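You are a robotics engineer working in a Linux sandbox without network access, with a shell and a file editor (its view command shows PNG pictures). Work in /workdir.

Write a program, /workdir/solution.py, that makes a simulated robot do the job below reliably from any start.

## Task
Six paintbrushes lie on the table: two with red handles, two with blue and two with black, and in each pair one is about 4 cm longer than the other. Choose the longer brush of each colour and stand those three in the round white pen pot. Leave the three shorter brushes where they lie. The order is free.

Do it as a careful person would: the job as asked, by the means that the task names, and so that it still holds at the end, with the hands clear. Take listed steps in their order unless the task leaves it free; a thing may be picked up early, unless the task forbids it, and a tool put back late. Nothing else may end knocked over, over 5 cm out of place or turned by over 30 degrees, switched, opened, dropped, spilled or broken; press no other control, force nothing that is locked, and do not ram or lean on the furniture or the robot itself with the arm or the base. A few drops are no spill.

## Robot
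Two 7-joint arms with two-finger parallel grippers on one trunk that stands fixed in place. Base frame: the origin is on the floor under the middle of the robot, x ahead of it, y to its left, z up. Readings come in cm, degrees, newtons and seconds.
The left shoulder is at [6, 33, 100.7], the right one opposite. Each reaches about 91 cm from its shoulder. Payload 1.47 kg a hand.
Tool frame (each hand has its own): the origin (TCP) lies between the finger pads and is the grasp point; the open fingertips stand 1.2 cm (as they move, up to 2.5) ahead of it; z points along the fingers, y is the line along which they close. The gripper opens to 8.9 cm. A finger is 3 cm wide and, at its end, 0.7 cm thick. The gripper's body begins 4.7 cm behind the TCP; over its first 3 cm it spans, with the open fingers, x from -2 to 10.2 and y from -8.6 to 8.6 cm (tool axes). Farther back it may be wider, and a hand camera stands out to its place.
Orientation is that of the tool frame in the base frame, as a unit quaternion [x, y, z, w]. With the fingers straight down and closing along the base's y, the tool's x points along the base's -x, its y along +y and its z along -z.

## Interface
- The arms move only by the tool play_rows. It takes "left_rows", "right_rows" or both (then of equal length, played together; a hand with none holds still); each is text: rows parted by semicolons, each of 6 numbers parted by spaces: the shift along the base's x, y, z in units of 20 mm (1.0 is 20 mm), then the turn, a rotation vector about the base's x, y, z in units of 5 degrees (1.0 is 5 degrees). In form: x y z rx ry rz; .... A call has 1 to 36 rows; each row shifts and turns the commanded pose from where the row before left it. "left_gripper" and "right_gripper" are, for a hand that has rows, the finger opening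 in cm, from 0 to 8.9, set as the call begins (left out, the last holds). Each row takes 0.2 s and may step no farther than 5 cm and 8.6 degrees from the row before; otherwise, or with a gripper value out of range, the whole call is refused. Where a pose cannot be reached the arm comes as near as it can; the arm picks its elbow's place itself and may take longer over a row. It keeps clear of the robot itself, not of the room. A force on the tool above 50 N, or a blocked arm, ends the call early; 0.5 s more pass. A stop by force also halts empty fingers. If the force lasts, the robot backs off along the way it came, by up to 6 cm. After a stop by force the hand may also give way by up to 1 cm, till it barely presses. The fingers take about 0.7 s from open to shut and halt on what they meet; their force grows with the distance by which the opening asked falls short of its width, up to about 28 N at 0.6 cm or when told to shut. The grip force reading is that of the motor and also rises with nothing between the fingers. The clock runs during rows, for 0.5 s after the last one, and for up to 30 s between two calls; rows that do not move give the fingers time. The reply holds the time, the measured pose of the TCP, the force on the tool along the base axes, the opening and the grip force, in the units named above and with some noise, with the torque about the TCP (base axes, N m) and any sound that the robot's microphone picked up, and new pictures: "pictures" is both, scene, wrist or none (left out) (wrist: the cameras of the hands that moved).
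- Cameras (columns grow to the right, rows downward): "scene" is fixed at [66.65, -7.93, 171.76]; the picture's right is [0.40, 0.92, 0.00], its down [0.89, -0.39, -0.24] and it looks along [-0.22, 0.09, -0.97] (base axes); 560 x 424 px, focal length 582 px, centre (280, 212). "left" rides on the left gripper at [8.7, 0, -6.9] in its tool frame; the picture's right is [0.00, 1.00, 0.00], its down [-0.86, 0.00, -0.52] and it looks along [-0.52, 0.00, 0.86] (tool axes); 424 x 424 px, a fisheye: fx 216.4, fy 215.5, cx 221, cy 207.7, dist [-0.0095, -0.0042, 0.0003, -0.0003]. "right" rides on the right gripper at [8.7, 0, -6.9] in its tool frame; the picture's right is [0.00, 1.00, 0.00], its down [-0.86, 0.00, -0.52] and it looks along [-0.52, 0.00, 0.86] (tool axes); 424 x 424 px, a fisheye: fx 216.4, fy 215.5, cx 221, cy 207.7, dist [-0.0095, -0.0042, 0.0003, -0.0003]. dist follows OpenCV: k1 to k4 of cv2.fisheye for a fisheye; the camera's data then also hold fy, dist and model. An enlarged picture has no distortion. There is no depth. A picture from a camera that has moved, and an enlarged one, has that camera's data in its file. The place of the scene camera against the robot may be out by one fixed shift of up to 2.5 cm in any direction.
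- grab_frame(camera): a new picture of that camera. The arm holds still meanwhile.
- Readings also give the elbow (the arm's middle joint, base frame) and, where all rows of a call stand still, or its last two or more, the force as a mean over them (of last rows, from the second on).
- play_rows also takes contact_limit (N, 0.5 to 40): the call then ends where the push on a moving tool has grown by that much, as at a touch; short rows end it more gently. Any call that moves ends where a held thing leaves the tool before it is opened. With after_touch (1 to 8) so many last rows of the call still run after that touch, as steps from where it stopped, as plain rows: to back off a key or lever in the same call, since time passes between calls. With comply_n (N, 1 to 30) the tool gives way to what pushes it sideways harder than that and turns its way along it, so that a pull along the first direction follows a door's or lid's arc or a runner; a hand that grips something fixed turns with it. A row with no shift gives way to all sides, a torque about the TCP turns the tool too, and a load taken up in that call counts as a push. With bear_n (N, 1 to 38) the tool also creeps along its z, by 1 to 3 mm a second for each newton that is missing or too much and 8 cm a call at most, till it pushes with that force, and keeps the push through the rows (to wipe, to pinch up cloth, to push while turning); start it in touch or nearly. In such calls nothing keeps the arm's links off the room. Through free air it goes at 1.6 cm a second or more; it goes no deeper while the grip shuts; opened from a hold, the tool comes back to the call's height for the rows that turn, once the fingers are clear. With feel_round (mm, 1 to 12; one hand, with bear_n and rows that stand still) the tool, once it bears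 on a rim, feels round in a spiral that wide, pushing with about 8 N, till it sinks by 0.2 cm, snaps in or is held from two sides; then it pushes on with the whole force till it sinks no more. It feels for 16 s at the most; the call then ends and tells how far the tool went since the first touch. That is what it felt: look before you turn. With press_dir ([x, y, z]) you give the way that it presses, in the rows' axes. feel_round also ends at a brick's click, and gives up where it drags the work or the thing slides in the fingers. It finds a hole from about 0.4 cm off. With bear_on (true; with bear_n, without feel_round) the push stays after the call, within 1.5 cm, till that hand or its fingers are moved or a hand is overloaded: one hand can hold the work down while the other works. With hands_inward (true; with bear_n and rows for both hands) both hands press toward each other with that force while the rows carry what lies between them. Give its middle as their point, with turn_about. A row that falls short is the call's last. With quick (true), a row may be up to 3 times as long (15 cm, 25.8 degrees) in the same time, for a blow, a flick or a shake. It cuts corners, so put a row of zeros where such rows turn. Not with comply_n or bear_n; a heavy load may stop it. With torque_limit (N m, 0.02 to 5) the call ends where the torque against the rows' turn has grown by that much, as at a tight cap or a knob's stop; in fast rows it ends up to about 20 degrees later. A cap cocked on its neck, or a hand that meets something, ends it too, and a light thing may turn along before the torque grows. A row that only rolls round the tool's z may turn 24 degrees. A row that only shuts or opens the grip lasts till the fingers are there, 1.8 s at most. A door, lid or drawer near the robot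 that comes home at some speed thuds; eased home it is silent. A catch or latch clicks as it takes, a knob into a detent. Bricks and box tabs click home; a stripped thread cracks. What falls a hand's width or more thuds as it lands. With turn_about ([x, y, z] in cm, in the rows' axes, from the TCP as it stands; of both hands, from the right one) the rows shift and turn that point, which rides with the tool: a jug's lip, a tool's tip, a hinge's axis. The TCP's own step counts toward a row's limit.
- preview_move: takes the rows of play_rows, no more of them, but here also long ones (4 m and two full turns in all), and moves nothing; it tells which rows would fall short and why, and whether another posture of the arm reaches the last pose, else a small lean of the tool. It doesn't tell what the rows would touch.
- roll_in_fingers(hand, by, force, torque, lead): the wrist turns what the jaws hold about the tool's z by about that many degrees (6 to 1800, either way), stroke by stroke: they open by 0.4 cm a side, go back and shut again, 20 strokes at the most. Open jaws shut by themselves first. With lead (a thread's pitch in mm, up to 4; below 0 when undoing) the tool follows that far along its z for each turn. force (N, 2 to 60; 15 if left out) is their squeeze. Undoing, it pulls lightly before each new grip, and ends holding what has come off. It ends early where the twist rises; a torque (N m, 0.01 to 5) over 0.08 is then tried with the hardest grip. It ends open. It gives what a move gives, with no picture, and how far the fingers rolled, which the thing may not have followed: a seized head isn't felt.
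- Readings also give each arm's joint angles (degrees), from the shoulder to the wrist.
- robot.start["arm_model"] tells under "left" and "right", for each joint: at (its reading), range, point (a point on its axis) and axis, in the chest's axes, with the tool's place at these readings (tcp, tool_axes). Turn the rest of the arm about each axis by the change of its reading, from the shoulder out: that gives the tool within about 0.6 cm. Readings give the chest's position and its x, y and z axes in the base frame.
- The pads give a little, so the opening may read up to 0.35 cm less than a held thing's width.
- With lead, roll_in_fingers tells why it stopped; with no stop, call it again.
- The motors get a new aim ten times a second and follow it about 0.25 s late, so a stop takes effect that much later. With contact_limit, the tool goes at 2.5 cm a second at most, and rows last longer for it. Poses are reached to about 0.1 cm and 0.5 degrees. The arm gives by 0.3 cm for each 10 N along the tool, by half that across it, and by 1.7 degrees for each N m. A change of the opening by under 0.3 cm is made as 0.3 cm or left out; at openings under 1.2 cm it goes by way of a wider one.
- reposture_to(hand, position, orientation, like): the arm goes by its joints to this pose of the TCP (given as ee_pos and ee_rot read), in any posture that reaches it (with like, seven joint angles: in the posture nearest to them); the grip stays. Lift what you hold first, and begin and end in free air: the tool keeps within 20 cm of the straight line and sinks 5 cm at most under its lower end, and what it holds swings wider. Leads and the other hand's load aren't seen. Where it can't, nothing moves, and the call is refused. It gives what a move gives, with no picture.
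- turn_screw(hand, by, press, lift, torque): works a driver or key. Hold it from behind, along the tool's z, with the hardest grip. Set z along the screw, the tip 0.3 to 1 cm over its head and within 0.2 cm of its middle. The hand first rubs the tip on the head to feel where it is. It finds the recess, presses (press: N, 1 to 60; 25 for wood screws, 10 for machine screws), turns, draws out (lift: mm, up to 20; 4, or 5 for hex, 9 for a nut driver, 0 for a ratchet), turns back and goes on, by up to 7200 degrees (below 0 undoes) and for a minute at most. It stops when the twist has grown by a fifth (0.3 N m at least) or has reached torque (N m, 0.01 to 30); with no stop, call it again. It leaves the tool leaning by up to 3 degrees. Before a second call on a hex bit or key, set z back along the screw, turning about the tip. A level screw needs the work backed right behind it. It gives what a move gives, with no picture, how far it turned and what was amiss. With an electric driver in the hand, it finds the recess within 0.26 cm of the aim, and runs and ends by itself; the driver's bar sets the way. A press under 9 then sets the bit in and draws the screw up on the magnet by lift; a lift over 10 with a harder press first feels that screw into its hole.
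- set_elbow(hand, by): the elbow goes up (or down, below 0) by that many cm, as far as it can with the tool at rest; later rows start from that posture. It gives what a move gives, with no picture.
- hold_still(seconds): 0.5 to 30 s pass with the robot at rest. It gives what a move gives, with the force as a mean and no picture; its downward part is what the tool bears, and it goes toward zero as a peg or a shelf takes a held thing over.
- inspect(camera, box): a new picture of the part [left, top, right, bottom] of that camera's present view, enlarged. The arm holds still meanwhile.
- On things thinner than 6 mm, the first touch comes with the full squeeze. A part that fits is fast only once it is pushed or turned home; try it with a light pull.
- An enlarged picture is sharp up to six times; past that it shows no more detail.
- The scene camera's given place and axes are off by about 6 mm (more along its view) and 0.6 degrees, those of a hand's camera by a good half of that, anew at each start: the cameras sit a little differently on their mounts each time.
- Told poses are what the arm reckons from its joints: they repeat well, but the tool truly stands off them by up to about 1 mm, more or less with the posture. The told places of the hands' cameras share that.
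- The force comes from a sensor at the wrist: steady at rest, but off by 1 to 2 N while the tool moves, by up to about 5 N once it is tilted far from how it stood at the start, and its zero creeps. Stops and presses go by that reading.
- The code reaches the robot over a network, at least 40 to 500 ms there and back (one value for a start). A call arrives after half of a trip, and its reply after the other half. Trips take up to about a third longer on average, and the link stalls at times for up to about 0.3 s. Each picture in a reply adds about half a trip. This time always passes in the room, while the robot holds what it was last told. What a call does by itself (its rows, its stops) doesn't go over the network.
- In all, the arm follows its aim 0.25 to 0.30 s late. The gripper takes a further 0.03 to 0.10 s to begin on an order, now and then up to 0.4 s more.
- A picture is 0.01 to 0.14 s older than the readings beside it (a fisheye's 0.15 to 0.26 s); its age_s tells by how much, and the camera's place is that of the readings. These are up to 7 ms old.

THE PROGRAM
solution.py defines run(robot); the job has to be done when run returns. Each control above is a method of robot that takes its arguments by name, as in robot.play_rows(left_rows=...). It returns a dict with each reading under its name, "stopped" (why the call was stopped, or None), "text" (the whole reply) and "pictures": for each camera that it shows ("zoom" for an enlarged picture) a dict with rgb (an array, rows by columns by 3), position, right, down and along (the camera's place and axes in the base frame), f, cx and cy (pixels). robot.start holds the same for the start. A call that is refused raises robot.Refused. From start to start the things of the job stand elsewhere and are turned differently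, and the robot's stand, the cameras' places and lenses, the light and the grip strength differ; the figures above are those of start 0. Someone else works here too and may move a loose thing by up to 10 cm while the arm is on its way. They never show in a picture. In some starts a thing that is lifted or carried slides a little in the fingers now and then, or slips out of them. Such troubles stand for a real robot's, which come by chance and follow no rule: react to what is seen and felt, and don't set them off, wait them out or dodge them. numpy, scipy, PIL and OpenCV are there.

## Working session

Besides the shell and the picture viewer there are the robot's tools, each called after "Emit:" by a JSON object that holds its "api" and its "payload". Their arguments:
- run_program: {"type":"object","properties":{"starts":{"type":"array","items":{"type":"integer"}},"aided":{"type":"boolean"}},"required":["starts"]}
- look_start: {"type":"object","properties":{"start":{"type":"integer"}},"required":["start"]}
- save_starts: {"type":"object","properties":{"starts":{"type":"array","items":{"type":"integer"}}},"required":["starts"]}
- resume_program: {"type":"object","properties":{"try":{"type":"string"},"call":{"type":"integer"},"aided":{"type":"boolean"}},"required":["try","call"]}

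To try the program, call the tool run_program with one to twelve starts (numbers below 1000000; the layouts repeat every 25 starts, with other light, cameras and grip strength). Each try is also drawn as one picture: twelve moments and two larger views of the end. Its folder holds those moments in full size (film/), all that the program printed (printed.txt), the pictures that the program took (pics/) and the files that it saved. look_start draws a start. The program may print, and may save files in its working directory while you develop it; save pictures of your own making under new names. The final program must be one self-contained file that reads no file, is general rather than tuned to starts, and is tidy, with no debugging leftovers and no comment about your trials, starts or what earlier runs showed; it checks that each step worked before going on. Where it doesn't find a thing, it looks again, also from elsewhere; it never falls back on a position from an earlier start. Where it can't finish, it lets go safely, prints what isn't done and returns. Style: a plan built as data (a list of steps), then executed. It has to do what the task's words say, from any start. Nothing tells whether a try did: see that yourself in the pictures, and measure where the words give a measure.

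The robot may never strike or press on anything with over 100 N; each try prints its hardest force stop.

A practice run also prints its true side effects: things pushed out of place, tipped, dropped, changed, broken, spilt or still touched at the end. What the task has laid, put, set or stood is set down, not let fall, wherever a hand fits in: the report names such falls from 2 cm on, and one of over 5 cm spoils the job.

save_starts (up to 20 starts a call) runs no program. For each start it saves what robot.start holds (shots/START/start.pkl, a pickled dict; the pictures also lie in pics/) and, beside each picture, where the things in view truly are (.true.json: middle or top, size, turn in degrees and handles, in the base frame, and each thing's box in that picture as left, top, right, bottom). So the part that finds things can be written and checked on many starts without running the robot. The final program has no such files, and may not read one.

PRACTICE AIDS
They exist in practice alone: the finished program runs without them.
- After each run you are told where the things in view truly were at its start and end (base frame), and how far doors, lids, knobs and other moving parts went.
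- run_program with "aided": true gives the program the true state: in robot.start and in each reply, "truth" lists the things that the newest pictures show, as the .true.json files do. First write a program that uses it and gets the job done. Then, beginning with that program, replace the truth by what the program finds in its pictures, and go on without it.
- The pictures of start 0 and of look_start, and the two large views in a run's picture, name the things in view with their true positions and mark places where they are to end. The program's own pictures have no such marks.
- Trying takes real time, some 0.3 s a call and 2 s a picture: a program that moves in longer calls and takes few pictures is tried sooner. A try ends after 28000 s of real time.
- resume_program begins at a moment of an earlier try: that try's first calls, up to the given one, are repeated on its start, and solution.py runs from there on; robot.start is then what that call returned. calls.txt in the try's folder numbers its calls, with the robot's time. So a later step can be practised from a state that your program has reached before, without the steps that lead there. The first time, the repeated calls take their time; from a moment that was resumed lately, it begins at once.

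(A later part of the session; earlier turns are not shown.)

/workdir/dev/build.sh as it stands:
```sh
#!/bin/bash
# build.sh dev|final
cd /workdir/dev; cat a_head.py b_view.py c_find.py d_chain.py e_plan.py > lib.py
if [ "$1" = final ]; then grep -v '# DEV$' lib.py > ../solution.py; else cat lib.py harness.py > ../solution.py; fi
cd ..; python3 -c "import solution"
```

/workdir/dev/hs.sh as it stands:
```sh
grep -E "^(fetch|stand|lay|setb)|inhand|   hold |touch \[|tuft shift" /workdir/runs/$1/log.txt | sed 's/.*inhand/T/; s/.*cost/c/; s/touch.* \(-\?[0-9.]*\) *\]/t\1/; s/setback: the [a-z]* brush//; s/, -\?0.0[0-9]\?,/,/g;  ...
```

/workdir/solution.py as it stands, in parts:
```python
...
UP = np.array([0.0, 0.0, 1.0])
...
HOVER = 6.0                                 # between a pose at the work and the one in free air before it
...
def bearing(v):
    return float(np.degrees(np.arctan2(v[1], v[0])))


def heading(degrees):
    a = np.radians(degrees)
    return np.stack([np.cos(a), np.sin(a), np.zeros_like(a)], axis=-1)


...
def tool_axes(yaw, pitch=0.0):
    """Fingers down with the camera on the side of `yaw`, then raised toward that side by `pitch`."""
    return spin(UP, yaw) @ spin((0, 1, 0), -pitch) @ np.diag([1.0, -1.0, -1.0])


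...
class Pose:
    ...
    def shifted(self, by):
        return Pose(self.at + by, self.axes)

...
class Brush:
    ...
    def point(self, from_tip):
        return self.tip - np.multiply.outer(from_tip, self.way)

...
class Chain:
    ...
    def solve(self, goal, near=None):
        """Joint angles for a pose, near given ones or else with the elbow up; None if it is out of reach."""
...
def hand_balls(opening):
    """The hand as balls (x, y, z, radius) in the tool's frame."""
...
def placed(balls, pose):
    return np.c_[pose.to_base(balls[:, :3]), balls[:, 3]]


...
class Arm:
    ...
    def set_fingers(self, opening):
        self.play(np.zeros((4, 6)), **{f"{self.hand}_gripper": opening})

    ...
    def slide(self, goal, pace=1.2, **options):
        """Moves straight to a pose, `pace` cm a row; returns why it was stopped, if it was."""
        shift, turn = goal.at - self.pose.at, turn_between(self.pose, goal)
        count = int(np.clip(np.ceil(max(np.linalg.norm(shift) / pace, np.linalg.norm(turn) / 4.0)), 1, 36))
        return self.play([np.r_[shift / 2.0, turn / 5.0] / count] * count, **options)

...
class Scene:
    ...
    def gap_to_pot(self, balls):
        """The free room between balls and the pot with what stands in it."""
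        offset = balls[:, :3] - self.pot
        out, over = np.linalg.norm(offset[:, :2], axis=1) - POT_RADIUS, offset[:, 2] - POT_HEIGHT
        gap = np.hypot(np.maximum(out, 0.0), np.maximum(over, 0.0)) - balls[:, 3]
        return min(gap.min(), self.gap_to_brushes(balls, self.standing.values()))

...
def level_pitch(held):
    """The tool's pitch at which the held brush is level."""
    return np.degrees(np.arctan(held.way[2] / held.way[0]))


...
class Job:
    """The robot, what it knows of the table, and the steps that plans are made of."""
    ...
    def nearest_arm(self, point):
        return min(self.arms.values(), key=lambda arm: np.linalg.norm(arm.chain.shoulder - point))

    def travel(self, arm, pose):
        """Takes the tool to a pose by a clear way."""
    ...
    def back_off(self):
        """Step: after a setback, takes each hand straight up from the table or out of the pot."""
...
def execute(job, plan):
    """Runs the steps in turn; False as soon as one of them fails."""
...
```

Emit:
{"api": "run_program", "payload": {"starts": [50,51,53,54,55,57,58,59,61,62,63,64], "aided": true}}

```text
start 50: the program ran to its end; ended at 389 s after 288 calls; force stops 0; side effects: none; picture: runs/018_start50/film.png
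truly, at the start (base frame, cm): art brush middle [71.0, 2.2, 76.5], turned -91.0 degrees; pen pot middle [58.2, -20.2, 80.9], turned -166.0 degrees; art brush middle [65.9, 10.7, 76.5], turned -98.0 degrees; art brush middle [53.1, -1.5, 76.5], turned -68.0 degrees; blue paintbrush middle [53.0, 36.8, 76.3], turned 0.0 degrees
truly, at the end (base frame, cm): art brush middle [61.1, -20.2, 85.8], turned 9.0 degrees; pen pot middle [58.2, -20.2, 80.9], turned -166.0 degrees; art brush middle [60.7, -18.7, 85.8], turned 21.0 degrees; art brush middle [61.0, -19.4, 85.7], turned 16.0 degrees; blue paintbrush middle [53.0, 36.8, 76.3], turned 0.0 degrees; red paintbrush middle [60.0, 36.8, 76.4], turned 0.0 degrees
truly, parts that move: spray button slides from 0 (shut) to 5 (open) mm: -0 at the start, -0 to -0 on the way, -0 at the end
done: the three longer brushes stand in the pot | cpu 23

start 51: the program ran to its end; ended at 302 s after 288 calls; force stops 0; side effects: none; picture: runs/018_start51/film.png
truly, at the start (base frame, cm): art brush middle [77.1, 28.9, 76.5], turned 84.0 degrees; pen pot middle [62.5, -19.5, 80.9], turned -76.0 degrees; art brush middle [54.0, 30.8, 76.5], turned -90.0 degrees; art brush middle [59.0, 15.0, 76.5], turned -90.0 degrees
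truly, at the end (base frame, cm): art brush middle [65.1, -18.1, 85.8], turned 19.0 degrees; pen pot middle [62.5, -19.5, 80.9], turned -76.0 degrees; art brush middle [65.5, -19.6, 85.8], turned 9.0 degrees; art brush middle [65.4, -18.8, 85.7], turned 14.0 degrees; blue paintbrush middle [58.0, 36.8, 76.3], turned 0.0 degrees
truly, parts that move: spray button slides from 0 (shut) to 5 (open) mm: -0 at the start, -0 to -0 on the way, -0 at the end
done: the three longer brushes stand in the pot | cpu 21

start 53: the program ran to its end; ended at 311 s after 302 calls; force stops 0; side effects: none; picture: runs/018_start53/film.png
truly, at the start (base frame, cm): art brush middle [58.3, -6.2, 76.5], turned -100.0 degrees; pen pot middle [64.6, -34.6, 80.9], turned -24.0 degrees; art brush middle [70.9, 9.1, 76.5], turned 91.0 degrees; art brush middle [53.7, 3.1, 76.5], turned -92.0 degrees
truly, at the end (base frame, cm): art brush middle [67.6, -34.3, 85.7], turned 3.0 degrees; pen pot middle [64.6, -34.6, 80.9], turned -24.0 degrees; art brush middle [67.4, -33.6, 85.8], turned 8.0 degrees; art brush middle [67.5, -35.2, 85.7], turned -3.0 degrees; blue paintbrush middle [53.0, 31.8, 76.3], turned 0.0 degrees; red paintbrush middle [60.0, 31.8, 76.4], turned 0.0 degrees
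truly, parts that move: spray button slides from 0 (shut) to 5 (open) mm: -0 at the start, -0 to -0 on the way, -0 at the end
done: the three longer brushes stand in the pot | cpu 24

start 54: the program ran to its end; ended at 410 s after 315 calls; force stops 0; side effects: none; picture: runs/018_start54/film.png
truly, at the start (base frame, cm): art brush middle [71.7, 11.2, 76.5], turned -61.0 degrees; pen pot middle [57.2, -15.1, 80.9], turned 153.0 degrees; art brush middle [61.0, 15.0, 76.5], turned -90.0 degrees; art brush middle [52.8, 8.3, 76.5], turned 58.0 degrees
truly, at the end (base frame, cm): art brush middle [60.2, -14.8, 85.7], turned 16.0 degrees; pen pot middle [57.2, -15.1, 80.9], turned 153.0 degrees; art brush middle [60.0, -14.1, 85.8], turned 22.0 degrees; art brush middle [59.3, -12.6, 86.1], turned 42.0 degrees; blue paintbrush middle [53.0, 36.8, 76.3], turned 0.0 degrees; red paintbrush middle [60.0, 36.8, 76.4], turned 0.0 degrees
setback: the red brush has moved | setback: the red brush isn't where it was | done: the three longer brushes stand in the pot | cpu 30

start 55: the program ran to its end; ended at 374 s after 261 calls; force stops 0; side effects: none; picture: runs/018_start55/film.png
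truly, at the start (base frame, cm): art brush middle [66.1, -5.9, 76.5], turned -169.0 degrees; pen pot middle [71.2, -23.1, 80.9], turned -169.0 degrees; art brush middle [66.0, 10.0, 76.5], turned -90.0 degrees; art brush middle [58.3, 9.2, 76.5], turned 118.0 degrees; blue paintbrush middle [58.0, 31.8, 76.3], turned 0.0 degrees
truly, at the end (base frame, cm): art brush middle [74.1, -22.4, 85.7], turned 8.0 degrees; pen pot middle [71.2, -23.1, 80.9], turned -169.0 degrees; art brush middle [74.1, -23.2, 85.7], turned 2.0 degrees; art brush middle [74.1, -24.0, 85.8], turned -3.0 degrees; blue paintbrush middle [58.0, 31.8, 76.3], turned 0.0 degrees
truly, parts that move: spray button slides from 0 (shut) to 5 (open) mm: -0 at the start, -0 to -0 on the way, -0 at the end
done: the three longer brushes stand in the pot | cpu 20

start 57: the program ran to its end; ended at 370 s after 345 calls; force stops 0; side effects: none; picture: runs/018_start57/film.png
truly, at the start (base frame, cm): art brush middle [71.5, 9.0, 76.5], turned 93.0 degrees; pen pot middle [64.1, -25.9, 80.9], turned -111.0 degrees; art brush middle [66.6, 7.7, 76.5], turned 96.0 degrees; art brush middle [56.2, 3.9, 76.5], turned 72.0 degrees; blue paintbrush middle [53.0, 31.8, 76.3], turned 0.0 degrees
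truly, at the end (base frame, cm): art brush middle [66.8, -24.7, 85.8], turned 12.0 degrees; pen pot middle [64.1, -25.9, 80.9], turned -111.0 degrees; art brush middle [67.0, -26.2, 85.7], turned 1.0 degrees; art brush middle [67.0, -25.4, 85.7], turned 7.0 degrees; blue paintbrush middle [53.0, 31.8, 76.3], turned 0.0 degrees; red paintbrush middle [60.0, 31.8, 76.4], turned 0.0 degrees
truly, parts that move: spray button slides from 0 (shut) to 5 (open) mm: -0 at the start, -0 to -0 on the way, -0 at the end
setback: the blue brush has moved | setback: the red brush has slipped out of the fingers | done: the three longer brushes stand in the pot | cpu 31

start 58: the program ran to its end; ended at 391 s after 326 calls; force stops 0; side effects: none; picture: runs/018_start58/film.png
truly, at the start (base frame, cm): art brush middle [74.8, 12.9, 76.5], turned -91.0 degrees; pen pot middle [74.0, -20.8, 80.9], turned -115.0 degrees; art brush middle [67.9, 15.8, 76.5], turned 88.0 degrees; art brush middle [60.4, 3.2, 76.5], turned 105.0 degrees
truly, at the end (base frame, cm): art brush middle [76.9, -20.6, 85.7], turned 6.0 degrees; pen pot middle [74.0, -20.8, 80.9], turned -115.0 degrees; art brush middle [76.8, -19.8, 85.8], turned 11.0 degrees; art brush middle [76.9, -21.4, 85.8], turned 1.0 degrees; blue paintbrush middle [58.0, 36.8, 76.3], turned 0.0 degrees
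truly, parts that move: spray button slides from 0 (shut) to 5 (open) mm: -0 at the start, -0 to -0 on the way, -0 at the end
done: the three longer brushes stand in the pot | cpu 24

start 59: the program ran to its end; ended at 472 s after 399 calls; force stops 0; side effects: none; picture: runs/018_start59/film.png
truly, at the start (base frame, cm): art brush middle [76.2, 24.4, 76.5], turned -26.0 degrees; pen pot middle [66.1, -26.6, 80.9], turned -70.0 degrees; art brush middle [61.6, 17.1, 76.5], turned 97.0 degrees; art brush middle [62.7, 0.2, 76.5], turned -165.0 degrees
truly, at the end (base frame, cm): art brush middle [69.1, -26.9, 85.7], turned 1.0 degrees; pen pot middle [66.1, -26.6, 80.9], turned -70.0 degrees; art brush middle [68.9, -25.4, 85.8], turned 10.0 degrees; art brush middle [69.0, -26.1, 85.7], turned 6.0 degrees; blue paintbrush middle [58.0, 41.8, 76.3], turned 0.0 degrees
truly, parts that move: spray button slides from 0 (shut) to 5 (open) mm: -0 at the start, -0 to -0 on the way, -0 at the end
setback: the black brush has moved | setback: the black brush has slipped out of the fingers | setback: the red brush has slipped out of the fingers | done: the three longer brushes stand in the pot | cpu 42

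start 61: the program ran to its end; ended at 255 s after 302 calls; force stops 0; side effects: none; picture: runs/018_start61/film.png
truly, at the start (base frame, cm): art brush middle [47.8, 14.9, 76.5], turned 90.0 degrees; pen pot middle [58.4, -13.2, 80.9], turned -149.0 degrees; art brush middle [73.0, 13.7, 76.5], turned -140.0 degrees; art brush middle [54.0, 10.0, 76.5], turned -90.0 degrees; blue paintbrush middle [53.0, 31.8, 76.3], turned 0.0 degrees
truly, at the end (base frame, cm): art brush middle [60.8, -11.4, 85.8], turned 29.0 degrees; pen pot middle [58.4, -13.2, 80.9], turned -149.0 degrees; art brush middle [61.4, -13.1, 85.7], turned 16.0 degrees; art brush middle [61.2, -12.2, 85.7], turned 21.0 degrees; blue paintbrush middle [53.0, 31.8, 76.3], turned 0.0 degrees; red paintbrush middle [60.0, 31.8, 76.4], turned 0.0 degrees
truly, parts that move: spray button slides from 0 (shut) to 5 (open) mm: -0 at the start, -0 to -0 on the way, -0 at the end
done: the three longer brushes stand in the pot | cpu 26

start 62: the program ran to its end; ended at 494 s after 402 calls; force stops 0; side effects: none; picture: runs/018_start62/film.png
truly, at the start (base frame, cm): art brush middle [70.9, 3.6, 76.5], turned 120.0 degrees; pen pot middle [67.3, -33.4, 80.9], turned -169.0 degrees; art brush middle [61.0, 10.0, 76.5], turned -90.0 degrees; art brush middle [54.5, -7.7, 76.5], turned -73.0 degrees; blue paintbrush middle [53.0, 31.8, 76.3], turned 0.0 degrees
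truly, at the end (base frame, cm): art brush middle [70.5, -34.4, 86.2], turned -3.0 degrees; pen pot middle [67.3, -33.4, 80.9], turned -169.0 degrees; art brush middle [70.2, -33.4, 85.7], turned 5.0 degrees; art brush middle [70.1, -32.7, 85.7], turned 10.0 degrees; blue paintbrush middle [53.0, 31.8, 76.3], turned 0.0 degrees
truly, parts that move: spray button slides from 0 (shut) to 5 (open) mm: -0 at the start, -0 to -0 on the way, -0 at the end
setback: the black brush has slipped out of the fingers | setback: the red brush has slipped out of the fingers | done: the three longer brushes stand in the pot | cpu 36

start 63: the program ran to its end; ended at 492 s after 411 calls; force stops 0; side effects: none; picture: runs/018_start63/film.png
truly, at the start (base frame, cm): art brush middle [72.7, 5.6, 76.5], turned -109.0 degrees; pen pot middle [56.7, -19.9, 80.9], turned -116.0 degrees; art brush middle [58.0, 8.1, 76.5], turned 75.0 degrees; art brush middle [51.4, 5.6, 76.5], turned -96.0 degrees; blue paintbrush middle [53.0, 31.8, 76.3], turned 0.0 degrees; red paintbrush middle [60.0, 31.8, 76.4], turned 0.0 degrees
truly, at the end (base frame, cm): art brush middle [59.4, -18.8, 85.7], turned 9.0 degrees; pen pot middle [56.7, -19.9, 80.9], turned -116.0 degrees; art brush middle [59.6, -20.5, 85.8], turned 2.0 degrees; art brush middle [59.7, -19.7, 85.7], turned 7.0 degrees; blue paintbrush middle [53.0, 31.8, 76.3], turned 0.0 degrees; red paintbrush middle [60.0, 31.8, 76.4], turned 0.0 degrees
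truly, parts that move: spray button slides from 0 (shut) to 5 (open) mm: -0 at the start, -0 to -0 on the way, -0 at the end
setback: the black brush has slipped out of the fingers | setback: the red brush has slipped out of the fingers | setback: the red brush has moved | done: the three longer brushes stand in the pot | cpu 42

start 64: the program ran to its end; ended at 375 s after 279 calls; force stops 0; side effects: none; picture: runs/018_start64/film.png
truly, at the start (base frame, cm): art brush middle [73.0, 20.0, 76.5], turned -90.0 degrees; pen pot middle [64.6, -10.1, 80.9], turned 17.0 degrees; art brush middle [58.3, 15.9, 76.5], turned -67.0 degrees; art brush middle [62.5, 2.2, 76.5], turned -174.0 degrees; blue paintbrush middle [58.0, 41.8, 76.3], turned 0.0 degrees
truly, at the end (base frame, cm): art brush middle [67.1, -8.5, 85.8], turned 22.0 degrees; pen pot middle [64.6, -10.1, 80.9], turned 17.0 degrees; art brush middle [67.6, -10.1, 85.8], turned 13.0 degrees; art brush middle [67.4, -9.2, 85.7], turned 17.0 degrees; blue paintbrush middle [58.0, 41.8, 76.3], turned 0.0 degrees
truly, parts that move: spray button slides from 0 (shut) to 5 (open) mm: -0 at the start, -0 to -0 on the way, -0 at the end
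done: the three longer brushes stand in the pot | cpu 21
```

```bash
cd /workdir; python3 dev/ev.py 018; grep -h "cm long" runs/01[78]_*/log.txt | awk '{a[$1]=a[$1]" "$2"/"$4} END{for(k in a) print k a[k]}'; python3 - <<'EOF'
import glob,numpy as np,re
S={};W={}
for f in glob.glob('/workdir/runs/01[78]_*/log.txt'):
    for l in open(f):
        p=l.split()
        if 'standing?' in l: S.setdefault(p[1],[]).append([float(p[3]),float(p[4])])
        if '   swivel' in l: W.setdefault(p[1],[]).append([float(p[2]),float(p[3])])
for n,D in (('stand',S),('swivel',W)):
    for k,v in D.items(): print(n,k,len(v),np.sort(np.array(v),0)[:4].T.tolist())
EOF
```

```text
50 fetr star fetr star fetr star | odd 0 ref 0 pot 0.7 slid 0.5 footerr med [-0.4  0.2] max [0.5 0.4] 
51 fetr star fetr star fetl layl fetr star | odd 0 ref 0 pot 0.2 slid 0.2 footerr med [-0.2  0. ] max [0.3 0.1] 
53 fetr star fetr star fetl layl fetr star | odd 0 ref 1 pot 0.2 slid 0.0 footerr med [-0.5  0. ] max [0.6 0.1] 
54 fetr star fetl fetl sea fetr star fetr star | odd 0 ref 0 pot 0.5 slid 0.1 footerr med [-0.4  0.2] max [0.7 0.3] 
55 fetr star fetr star fetr star | odd 0 ref 0 pot 0.2 slid 0.3 footerr med [-0.3 -0. ] max [0.5 0.1] 
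57 fetr star fetr fetr star fetl layl sea fetr star | odd 0 ref 1 pot 0.3 slid 0.2 footerr med [-0.4 -0. ] max [0.6 0.9] slip [61, 3, 85]
58 fetl layl fetr star fetr star fetl layl fetr star | odd 0 ref 0 pot 0.3 slid 0.2 footerr med [-0.3  0.1] max [0.4 0.1] 
59 fetr fetr star sea fetr star fetl layl sea fetr star fetr star | odd 0 ref 0 pot 0.3 slid 0.2 footerr med [-0.1  0.2] max [0.3 0.5] slip [69, -13, 85] [68, 0, 85]
61 fetr star fetr star fetr star | odd 0 ref 0 pot 0.4 slid 0.2 footerr med [-0.3  0.1] max [0.4 0.2] 
62 fetr star sea fetr star fetr star sea fetr star | odd 0 ref 0 pot 0.3 slid 0.2 footerr med [-0.3 -0.1] max [0.8 1.9] slip [73, -34, 100] [70, -1, 85]
63 fetr star sea fetr sea fetr fetr star fetr star | odd 0 ref 2 pot 0.4 slid 0.2 footerr med [-0.6 -0.1] max [2.2 2.2] slip [62, -19, 99] [72, 3, 85]
64 fetr star fetr star fetl layl fetr star | odd 0 ref 0 pot 0.4 slid 0.1 footerr med [-0.4  0. ] max [0.5 0.2] 
black: 22.2/18.4 22.5/18.4 23.0/18.4 22.8/18.5 22.7/18.5 22.7/18.5 22.7/18.4 23.2/18.5 23.0/18.5 22.8/18.4 23.0/18.5 22.4/18.7 22.8/18.5 22.7/18.3 22.9/18.5 22.4/18.5
red: 22.6/18.4 23.1/18.4 22.5/18.4 22.6/18.5 22.7/18.4 22.6/18.5 22.9/18.4 22.8/18.6 22.5/18.5 22.4/18.4 22.6/18.5 22.8/18.5 22.6/18.6 22.8/18.3 22.7/18.5 22.6/18.5
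blue: 22.8/18.3 22.6/18.3 22.4/18.3 22.6/18.4 22.5/18.4 22.5/18.4 22.4/18.3 22.7/18.5 22.7/18.4 22.9/18.3 22.5/18.4 22.6/18.4 22.6/18.4 22.6/18.3 23.1/18.4 22.7/18.5
stand red 28 [[0.96, 0.99, 1.0, 1.0], [0.89, 0.91, 0.92, 0.92]]
stand black 39 [[0.89, 0.98, 0.98, 0.99], [0.85, 0.89, 0.9, 0.91]]
stand blue 29 [[0.93, 0.97, 0.97, 0.98], [0.81, 0.84, 0.87, 0.88]]
swivel red 34 [[0.81, 0.81, 0.81, 0.82], [0.73, 0.75, 0.75, 0.76]]
swivel black 30 [[0.65, 0.66, 0.77, 0.78], [0.75, 0.76, 0.79, 0.8]]
swivel blue 34 [[0.8, 0.81, 0.81, 0.82], [0.74, 0.74, 0.75, 0.75]]
```

View /workdir/runs/018_start62/film.png

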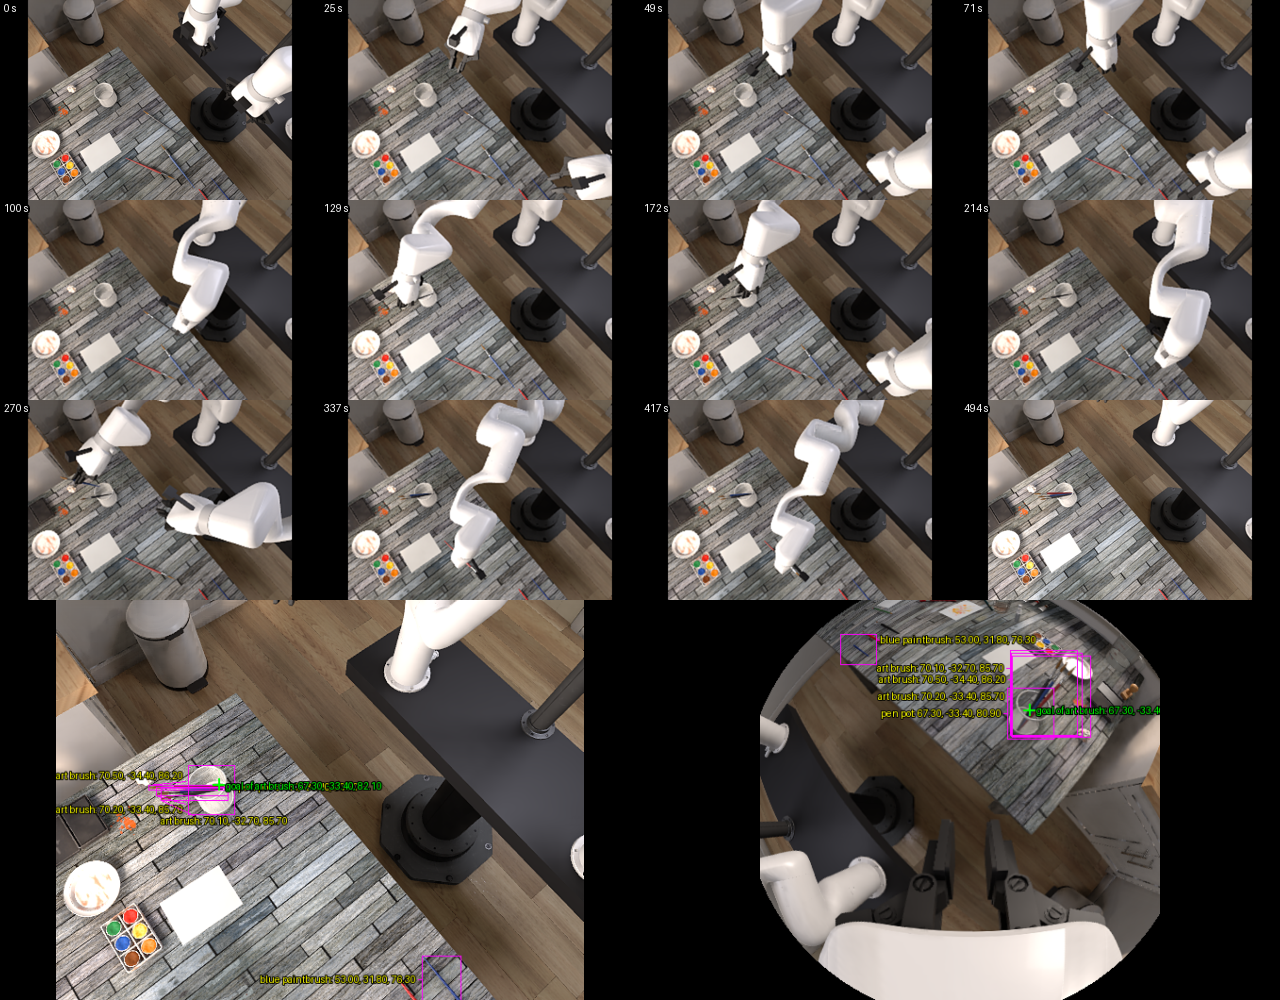

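```bash
cd /workdir; for s in 62 63; do grep -E "^(fetch|stand|setb)|inhand|   hold|swivel|seat|stands" runs/018_start$s/log.txt | sed 's/    T .*\] \([-0-9.]* [-0-9]*\) \(\[[0-9., ]*\]\) inhand/T \1 \2/' | cut -c1-90 > /tmp/$s.txt; done; head -14 /tmp/62.txt; echo ...; tail -17 /tmp/62.txt; echo; head -12 /tmp/63.txt
```

```text
fetch right black True
T -73.0 0 [82.0, 83.0] [-3.4, -0.1, 2.0] [1.0, -0.01, -0.0]
   hold -0.14 [-3.92, 0.0, 1.95] [1.0, 0.0, -0.002] 
stand right black
   seat [-2.8  0.   0.6] 0 32 0.8
T 0.0 58 [88.3, 108.0] [-3.3, -0.0, 2.1] [1.0, -0.0, -0.0]
   swivel black 0.82 0.87 -0.23 -0.05
   hold 0.22 [-3.7, 0.0, 1.95] [1.0, 0.0, -0.002] aside
setback: the black brush has slipped out of the fingers
   stands black [ 70.1 -32.9  86.2] 12 57 [-3.2 -0.8  0.4]
fetch right blue True
T -90.0 0 [81.7, 82.7] [-3.3, -0.0, 2.1] [1.0, -0.0, -0.0]
   hold -0.14 [-3.72, 0.0, 1.93] [1.0, 0.0, -0.001] 
stand right blue
...
   seat [-2.8  0.6  0.6] 30 25 2.32
T 28.0 80 [87.8, 109.9] [-2.5, -0.1, 2.8] [0.97, 0.0, -0.26]
   swivel red 0.92 0.77 -0.93 0.18
   hold 0.06 [-2.86, 0.0, 2.77] [0.982, 0.0, -0.19] aside
   seat [-2.1 -1.9  0.6] 0 25 1.6
T -1.0 74 [88.2, 109.0] [-2.5, -0.0, 2.7] [0.94, 0.0, -0.35]
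   swivel red 0.89 0.76 -0.15 -0.1
   hold -0.02 [-2.88, 0.0, 2.78] [0.982, 0.0, -0.19] aside
T -1.0 75 [84.8, 105.7] [-2.5, -0.0, 2.7] [0.93, 0.01, -0.36]
T -1.0 75 [84.9, 105.8] [-2.5, -0.0, 2.7] [0.93, 0.01, -0.36]
   swivel red 0.97 0.75 -0.25 -0.15
   hold 0.02 [-2.86, 0.0, 2.77] [0.982, 0.0, -0.19] aside
T 0.0 75 [78.2, 99.1] [-2.4, -0.0, 2.7] [0.93, 0.0, -0.36]
   hold -0.02 [-2.88, 0.0, 2.78] [0.982, 0.0, -0.19] 
   stands red [ 70.7 -34.4  86.4] -3 59 [-2.4 -0.8  0.4]
   stands blue [ 70.2 -33.4  86.4] 7 60 [-2.8 -0.8  0.4]
   stands black [ 70.  -32.6  86.3] 11 58 [-3.2 -0.4  0.4]

fetch right black True
T -97.0 1 [82.0, 82.9] [-3.6, 0.1, 1.9] [1.0, 0.01, -0.01]
   hold -0.18 [-4.08, 0.0, 2.02] [1.0, -0.0, 0.007] 
stand right black
   seat [-2.8 -0.7  0.6] 14 32 0.81
T 14.0 58 [88.3, 108.0] [-3.5, -0.1, 2.0] [1.0, 0.0, 0.01]
   swivel black 0.77 0.89 -0.1 0.0
   hold -0.1 [-4.18, 0.0, 2.02] [1.0, -0.0, 0.007] aside
setback: the black brush has slipped out of the fingers
   stands black [ 59.4 -20.1  86. ] 7 56 [-3.6 -0.8  0.4]
fetch right red True
setback: the red brush has slipped out of the fingers
```

```bash
cd /workdir; for s in 62 63; do grep -m1 -B6 "held thing left" runs/018_start$s/log.txt | cut -c1-190; echo; done
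```

```text
      . 137.2 hold_s r [73.83, -33.43, 102.03] 0.93 [0.4, -0.3, 0.6] [-2, 16, 2, 119, 2, -13, -3]  
    T [73.8, -33.4, 98.1] 0.0 58 [88.3, 108.0] inhand [-3.3, -0.0, 2.1] [1.0, -0.0, -0.0]
   swivel black 0.82 0.87 -0.23 -0.05
   hold 0.22 [-3.7, 0.0, 1.95] [1.0, 0.0, -0.002] aside
   pot [ 67.4  -33.4   76.24] left
      . 140.8 play_r r [73.76, -33.35, 101.79] 0.93 [0.4, -0.4, 0.5] [-1, 16, 2, 119, 3, -13, -3]  
      . 142.7 play_r r [73.33, -33.55, 100.28] 0.0 [0.1, -0.8, 0.6] [0, 17, 0, 121, 4, -16, -3] stopped in row 5 (right hand): the held thing left the tool; the commanded pose is now the mea

      . 130.1 hold_s r [62.95, -18.51, 102.18] 0.91 [-0.5, 1.9, 0.4] [11, 1, 3, 139, 1, -19, 0]  
    T [62.8, -18.4, 98.2] 14.0 58 [88.3, 108.0] inhand [-3.5, -0.1, 2.0] [1.0, 0.0, 0.01]
   swivel black 0.77 0.89 -0.1 0.0
   hold -0.1 [-4.18, 0.0, 2.02] [1.0, -0.0, 0.007] aside
   pot [ 56.69 -20.1   76.08] left
      . 133.4 play_r r [63.03, -18.5, 102.19] 0.91 [-0.8, 1.9, 0.3] [11, 1, 3, 139, 0, -18, 0]  
      . 135.9 play_r r [62.23, -18.65, 98.93] 0.0 [-0.6, 1.9, 0.7] [11, 4, 3, 142, 1, -25, -1] stopped in row 9 (right hand): the held thing left the tool; the commanded pose is now the meas
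```

```bash
cd /workdir/dev; cat > x_place.py <<'EOF'

_make_plan = make_plan
def _put(job, colour, mid, yaws, lift=1.1):
    scene = job.scene
    arm = job.nearest_arm(np.r_[mid[:2], 76])
    for k in range(3):
        if colour not in scene.lying: execute(job, [("search_brushes",)])
        if execute(job, [("fetch", arm.hand, colour, False)]): break
        job.back_off()
    for yaw in yaws:
        axes = tool_axes(yaw + (180 if arm.held.way[0] < 0 else 0), level_pitch(arm.held))
        pose = Pose(np.r_[mid[:2], scene.table.z + 0.45 + lift] - axes @ arm.held.middle, axes)
        if arm.chain.solve(pose.shifted(HOVER * UP)) is not None and scene.gap_to_pot(placed(hand_balls(2.4), pose)) > 0.3: break
    job.travel(arm, pose.shifted(HOVER * UP)); arm.slide(pose, 0.4, contact_limit=4.0)
    arm.held = None; arm.set_fingers(2.4); arm.slide(arm.pose.shifted(HOVER * UP))
    print("setback: PUT", colour, np.round(mid[:2]), round(yaw))
def _trouble(job):
    s = job.scene; L = s.lying; p = s.pot
    near = lambda x, y: np.hypot(p[0] - x, p[1] - y) < 0.8
    if near(58.2, -20.2): _put(job, "black", L["blue"].point(8.0), [bearing(L["blue"].way) + 70])           # layout 0: across the grasp place
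    if near(67.3, -33.4): _put(job, "black", np.array([79.0, -13.0]), [180.0, 200.0, 150.0], 0.3)           # 12: on the card
    if near(64.1, -25.9): _put(job, "blue", s.shorter["red"].point(9.0), [10.0])                            # 7: across the short ones
    if near(57.2, -15.1): _put(job, "black", L["blue"].middle + 1.0 * np.cross(UP, L["blue"].way), [bearing(L["blue"].way)], 1.0)  # 4: side by side
    if near(64.6, -34.6): _put(job, "black", p + [0, 4.8, 0] - 7.0 * heading(0.0), [180.0], 0.2)            # 3: along the pot
    if near(56.7, -19.9): _put(job, "red", L["black"].point(13.0), [bearing(L["black"].way) + 25])          # 13: shallow crossing over black
Job.trouble = _trouble
def make_plan(job):
    if job.scene.wanted and not hasattr(job, 'tr'):
        job.tr = 1; return [("trouble",)]
    return _make_plan(job)
EOF
./build.sh dev; cat x_place.py >> ../solution.py; cd ..; python3 -c "import solution"
```

```text
(no output)
```

Emit:
{"api": "run_program", "payload": {"starts": [50,87,7,79,53,88], "aided": true}}

```text
start 50: the program ran to its end; ended at 692 s after 556 calls; force stops 0; side effects: none; picture: runs/019_start50/film.png
truly, at the start (base frame, cm): art brush middle [71.0, 2.2, 76.5], turned -91.0 degrees; pen pot middle [58.2, -20.2, 80.9], turned -166.0 degrees; art brush middle [65.9, 10.7, 76.5], turned -98.0 degrees; art brush middle [53.1, -1.5, 76.5], turned -68.0 degrees; blue paintbrush middle [53.0, 36.8, 76.3], turned 0.0 degrees
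truly, at the end (base frame, cm): art brush middle [61.1, -20.2, 85.8], turned 10.0 degrees; pen pot middle [58.2, -20.2, 80.9], turned -166.0 degrees; art brush middle [60.7, -18.7, 85.8], turned 19.0 degrees; art brush middle [61.1, -19.4, 85.7], turned 15.0 degrees; blue paintbrush middle [53.0, 36.8, 76.3], turned 0.0 degrees; red paintbrush middle [60.0, 36.8, 76.4], turned 0.0 degrees
truly, parts that move: spray button slides from 0 (shut) to 5 (open) mm: -0 at the start, -0 to -0 on the way, -0 at the end
setback: PUT black [65.  7.] -28 | setback: the blue brush has moved | setback: the blue brush isn't where it was | setback: the blue brush has slipped out of the fingers | done: the three longer brushes stand in the pot | cpu 44

start 87: the program ran to its end; ended at 340 s after 386 calls; force stops 0; side effects: none; picture: runs/019_start87/film.png
truly, at the start (base frame, cm): art brush middle [70.9, 3.6, 76.5], turned 120.0 degrees; pen pot middle [67.3, -33.4, 80.9], turned -169.0 degrees; art brush middle [61.0, 10.0, 76.5], turned -90.0 degrees; art brush middle [54.5, -7.7, 76.5], turned -73.0 degrees
truly, at the end (base frame, cm): art brush middle [70.3, -32.8, 85.7], turned 4.0 degrees; pen pot middle [67.3, -33.4, 80.9], turned -169.0 degrees; art brush middle [70.2, -34.4, 85.7], turned -5.0 degrees; art brush middle [70.2, -33.6, 85.7], turned -1.0 degrees; blue paintbrush middle [53.0, 31.8, 76.3], turned 0.0 degrees; red paintbrush middle [60.0, 31.8, 76.4], turned 0.0 degrees
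truly, parts that move: spray button slides from 0 (shut) to 5 (open) mm: -0 at the start, -0 to -0 on the way, -0 at the end
setback: the black brush has moved | setback: the black brush isn't where it was | setback: the right arm finds no clear way | done: the three longer brushes stand in the pot | cpu 30

start 7: the program ran to its end; ended at 399 s after 446 calls; force stops 0; side effects: none; picture: runs/019_start7/film.png
truly, at the start (base frame, cm): art brush middle [71.5, 9.0, 76.5], turned 93.0 degrees; pen pot middle [64.1, -25.9, 80.9], turned -111.0 degrees; art brush middle [66.6, 7.7, 76.5], turned 96.0 degrees; art brush middle [56.2, 3.9, 76.5], turned 72.0 degrees; blue paintbrush middle [53.0, 31.8, 76.3], turned 0.0 degrees
truly, at the end (base frame, cm): art brush middle [67.0, -26.4, 85.8], turned 2.0 degrees; pen pot middle [64.1, -25.9, 80.9], turned -111.0 degrees; art brush middle [67.0, -25.6, 85.7], turned 8.0 degrees; art brush middle [66.9, -24.9, 85.7], turned 14.0 degrees; blue paintbrush middle [53.0, 31.8, 76.3], turned 0.0 degrees; red paintbrush middle [60.0, 31.8, 76.4], turned 0.0 degrees
truly, parts that move: spray button slides from 0 (shut) to 5 (open) mm: -0 at the start, -0 to -0 on the way, -0 at the end
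setback: PUT blue [60. 32.] 10 | done: the three longer brushes stand in the pot | cpu 36

start 79: the program ran to its end; ended at 1469 s after 1592 calls; force stops 0; side effects: art brush was dropped, not set down; jar of brushes art brush2 was dropped, not set down; art brush was dropped, not set down; picture: runs/019_start79/film.png
truly, at the start (base frame, cm): art brush middle [71.7, 11.2, 76.5], turned -61.0 degrees; pen pot middle [57.2, -15.1, 80.9], turned 153.0 degrees; art brush middle [61.0, 15.0, 76.5], turned -90.0 degrees; art brush middle [52.8, 8.3, 76.5], turned 58.0 degrees; blue paintbrush middle [53.0, 36.8, 76.3], turned 0.0 degrees; red paintbrush middle [60.0, 36.8, 76.4], turned 0.0 degrees; black paintbrush middle [67.0, 36.8, 76.5], turned 0.0 degrees
truly, at the end (base frame, cm): art brush middle [59.7, -13.4, 85.7], turned 28.0 degrees; pen pot middle [57.2, -15.1, 80.9], turned 153.0 degrees; art brush middle [60.0, -14.2, 85.7], turned 25.0 degrees; art brush middle [60.3, -15.1, 85.7], turned 19.0 degrees; blue paintbrush middle [54.6, 36.9, 76.3], turned -2.0 degrees; red paintbrush middle [60.0, 36.8, 76.4], turned 1.0 degrees
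truly, parts that move: spray button slides from 0 (shut) to 5 (open) mm: -0 at the start, -0 to -0 on the way, -0 at the end
setback: PUT black [62. 15.] -90 | setback: not found: the longer black brush | setback: the right hand met something over the blue brush | setback: the fingers didn't close on the blue brush | setback: the blue brush isn't where it was | setback: the red brush has moved | setback: the red brush isn't where it was | setback: not found: the longer blue and black brush | setback: the fingers didn't close on the red brush | setback: the red brush isn't where it was | setback: the fingers didn't close on the blue brush | setback: the red brush has slipped out of the fingers | done: the three longer brushes stand in the pot | cpu 108

start 53: the program ran to its end; ended at 381 s after 398 calls; force stops 0; side effects: none; picture: runs/019_start53/film.png
truly, at the start (base frame, cm): art brush middle [58.3, -6.2, 76.5], turned -100.0 degrees; pen pot middle [64.6, -34.6, 80.9], turned -24.0 degrees; art brush middle [70.9, 9.1, 76.5], turned 91.0 degrees; art brush middle [53.7, 3.1, 76.5], turned -92.0 degrees
truly, at the end (base frame, cm): art brush middle [67.5, -35.1, 85.7], turned -4.0 degrees; pen pot middle [64.6, -34.6, 80.9], turned -24.0 degrees; art brush middle [67.4, -35.9, 85.8], turned -9.0 degrees; art brush middle [67.6, -34.2, 85.7], turned 1.0 degrees; blue paintbrush middle [53.0, 31.8, 76.3], turned 0.0 degrees; red paintbrush middle [60.0, 31.8, 76.4], turned 0.0 degrees
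truly, parts that move: spray button slides from 0 (shut) to 5 (open) mm: -0 at the start, -0 to -0 on the way, -0 at the end
setback: PUT black [ 58. -30.] 180 | done: the three longer brushes stand in the pot | cpu 30

start 88: the program ran to its end; ended at 709 s after 667 calls; force stops 0; side effects: none; picture: runs/019_start88/film.png
truly, at the start (base frame, cm): art brush middle [72.7, 5.6, 76.5], turned -109.0 degrees; pen pot middle [56.7, -19.9, 80.9], turned -116.0 degrees; art brush middle [58.0, 8.1, 76.5], turned 75.0 degrees; art brush middle [51.4, 5.6, 76.5], turned -96.0 degrees; blue paintbrush middle [53.0, 31.8, 76.3], turned 0.0 degrees
truly, at the end (base frame, cm): art brush middle [60.1, -19.6, 85.7], turned 9.0 degrees; pen pot middle [57.2, -20.0, 80.9], turned -113.0 degrees; art brush middle [60.1, -20.4, 85.8], turned 3.0 degrees; art brush middle [59.9, -18.8, 85.8], turned 15.0 degrees; blue paintbrush middle [53.0, 31.8, 76.3], turned 0.0 degrees; red paintbrush middle [60.0, 31.8, 76.4], turned 0.0 degrees
truly, parts that move: spray button slides from 0 (shut) to 5 (open) mm: -0 at the start, -0 to -0 on the way, -0 at the end
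setback: the red brush has moved | setback: PUT red [52.  7.] -71 | setback: the red brush has moved | setback: the red brush has moved | setback: the red brush has moved | setback: the red brush has slipped out of the fingers | setback: the black brush has slipped out of the fingers | setback: the black brush doesn't go into the pot freely | setback: the black brush has shifted too far in the fingers | setback: the right arm didn't arrive | setback: the black brush isn't where it was | done: the three longer brushes stand in the pot | cpu 71
```

```bash
cd /workdir; grep -E "^(fetch|stand|lay|setb|search)|seen.* (2[0-9]\.[0-9]|1[0-9]\.[0-9] [23])|touch \[|tuft shift|held thing" runs/019_start79/log.txt | sed 's/^ *//; s/ 76\.[0-9]* *\]/]/; s/\[[-0-9., ]*\] \[[-0-9, ]*\] stopped.*held thing.*/LEFT/' | tr -s ' ' | cut -c1-80 | uniq | tr '\n' ';' | sed 's/;fetch/\nfetch/g; s/;search/\nsearch/g; s/;stand/\nstand/g; s/seen //g' | cut -c1-420
```

```text
fetch left black False;black [52.88 8.51] 58.2 22.4 2.89;tuft shift [-0.02 -0.27 -0. ] cost 0.0;tuft shift [-0.01 -0.01 0. ] cost 0.0;touch [ 0.05 -0.01 -0.09];setback: PUT black [62. 15.] -90
search_brushes;blue [52.99 36.91] 90.1 18.4 2.17;red [71.72 11.03] -60.6 22.8 2.89;blue [53. 36.95] 90.4 18.4 2.4;red [71.7 11.11] -61.0 22.7 2.92;blue [60.87 14.8 ] -89.6 21.5 3.12;red [71.73 11.37] -59.9 22.3 3.04;blue [60.95 15.13] -90.1 22.4 3.0;blue [60.92 14.82] -90.2 22.9 2.8;red [71.75 11.23] -60.5 22.6 2.96;blue [60.91 15.08] -90.8 22.4 2.99;red [71.72 11.29] -60.3 22.4 2.96;blue [53.01 36.9 ] 90.0 18.5 2.4;
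fetch right blue True;blue [61.01 15.06] -89.9 22.5 2.92;tuft shift [ 0.89 -0.46 -0. ] cost 0.0;tuft shift [-0.01 0.06 -0. ] cost 0.0;setback: the right hand met something over the blue brush
fetch right blue True;blue [61.1 15.07] -89.6 22.5 2.92;tuft shift [ 0.77 -0.46 -0. ] cost 0.0;tuft shift [-0.03 0.06 -0. ] cost 0.0;touch [ 0.04 -0.01 -0.12];setback: the fingers didn't close on the blue brush
fetch right blue True;setback: the blue brush isn't where it was
fetch left red False;red [71.7 11.15] -60.7 22.6 2.92;tuft shift [-0.11 0.19 -0. ] cost 0.5;setback: the red brush has moved
fetch left red False;setback: the red brush isn't where it was
search_brushes;red [68.56 20.1 ] -59.8 22.7 2.92;red [68.54 20.15] -60.0 22.7 2.93;blue [53. 36.87] 89.9 18.3 2.32;red [68.52 20.27] -59.5 22.5 3.0;red [68.54 20.29] -59.5 22.4 3.0;blue [53. 36.9 ] 90.0 18.5 2.36;red [68.52 20. ] -60.5 22.8 2.88;red [68.62 20.32] -59.2 22.5 3.04;red [68.58 20.21] -59.5 22.6 2.96;setback: not found: the longer blue and black brush
fetch left red False;red [68.53 20.12] -59.9 22.8 2.96;tuft shift [-0.14 0.24 -0. ] cost 0.0;tuft shift [-0.03 0.05 -0. ] cost 0.0;touch [ 0.06 0.1 -0.11];lay_down left
fetch right red True;red [59.97 8.95] -120.2 22.5 2.96;tuft shift [ 0.06 0.17 -0. ] cost 0.0;tuft shift [-0.03 0.02 -0. ] cost 0.0;touch [-0.06 0.03 -0.13];setback: the fingers didn't close on the red brush;. 1034.4 play_r r [58.1, 6.03, 79.07] 1.57 LEFT
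fetch right red True;blue [56.75 18.23] -95.5 22.4 3.0;setback: the red brush isn't where it was
fetch right blue True;blue [56.72 18.22] -95.1 22.5 2.92;tuft shift [-0.51 0.19 -0. ] cost 0.0;tuft shift [-0.02 0.06 -0. ] cost 0.0;touch [-0.06 0.02 0.55];setback: the fingers didn't close on the blue brush
fetch right blue True;blue [56.9 18.19] -98.1 22.6 2.92;tuft shift [ 0. 0.18 -0. ] cost 0.0;tuft shift [-0.01 0.02 -0. ] cost 0.0;touch [-0. 0.01 -0.12]
stand right blue
search_brushes;red [56.22 25.3 ] -104.0 21.9 2.89;black [50.79 32.19] -96.3 22.5 2.92
fetch right red True;black [50.9 32.15] -95.7 22.3 3.0;red [56.72 27.09] -104.1 25.5 2.97;tuft shift [ 0.51 -0. -0. ] cost 1.05;tuft shift [-0.01 0.09 0. ] cost 1.05;touch [-0.07 -0.1 -0.08];. 1241.2 play_r r [55.94, 22.3, 83.81] 0.0 LEFT;setback: the red brush has slipped out of the fingers
fetch right black True;black [50.98 32.15] -95.1 22.4 2.96;tuft shift [-0.22 0.12 -0. ] cost 2.89;tuft shift [0.02 0.08 0. ] cost 2.89;touch [-0. -0.03 -0.03]
stand right black
search_brushes;red [56.97 26.74] -103.9 25.5 2.88
fetch right red True;red [57.03 26.82] -104.7 25.5 2.96;tuft shift [ 0.15 0.08 -0. ] cost 1.05;tuft shift [0.03 0.05 0. ] cost 1.05;touch [-0.03 0.07 -0.08]
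stand right red;
```

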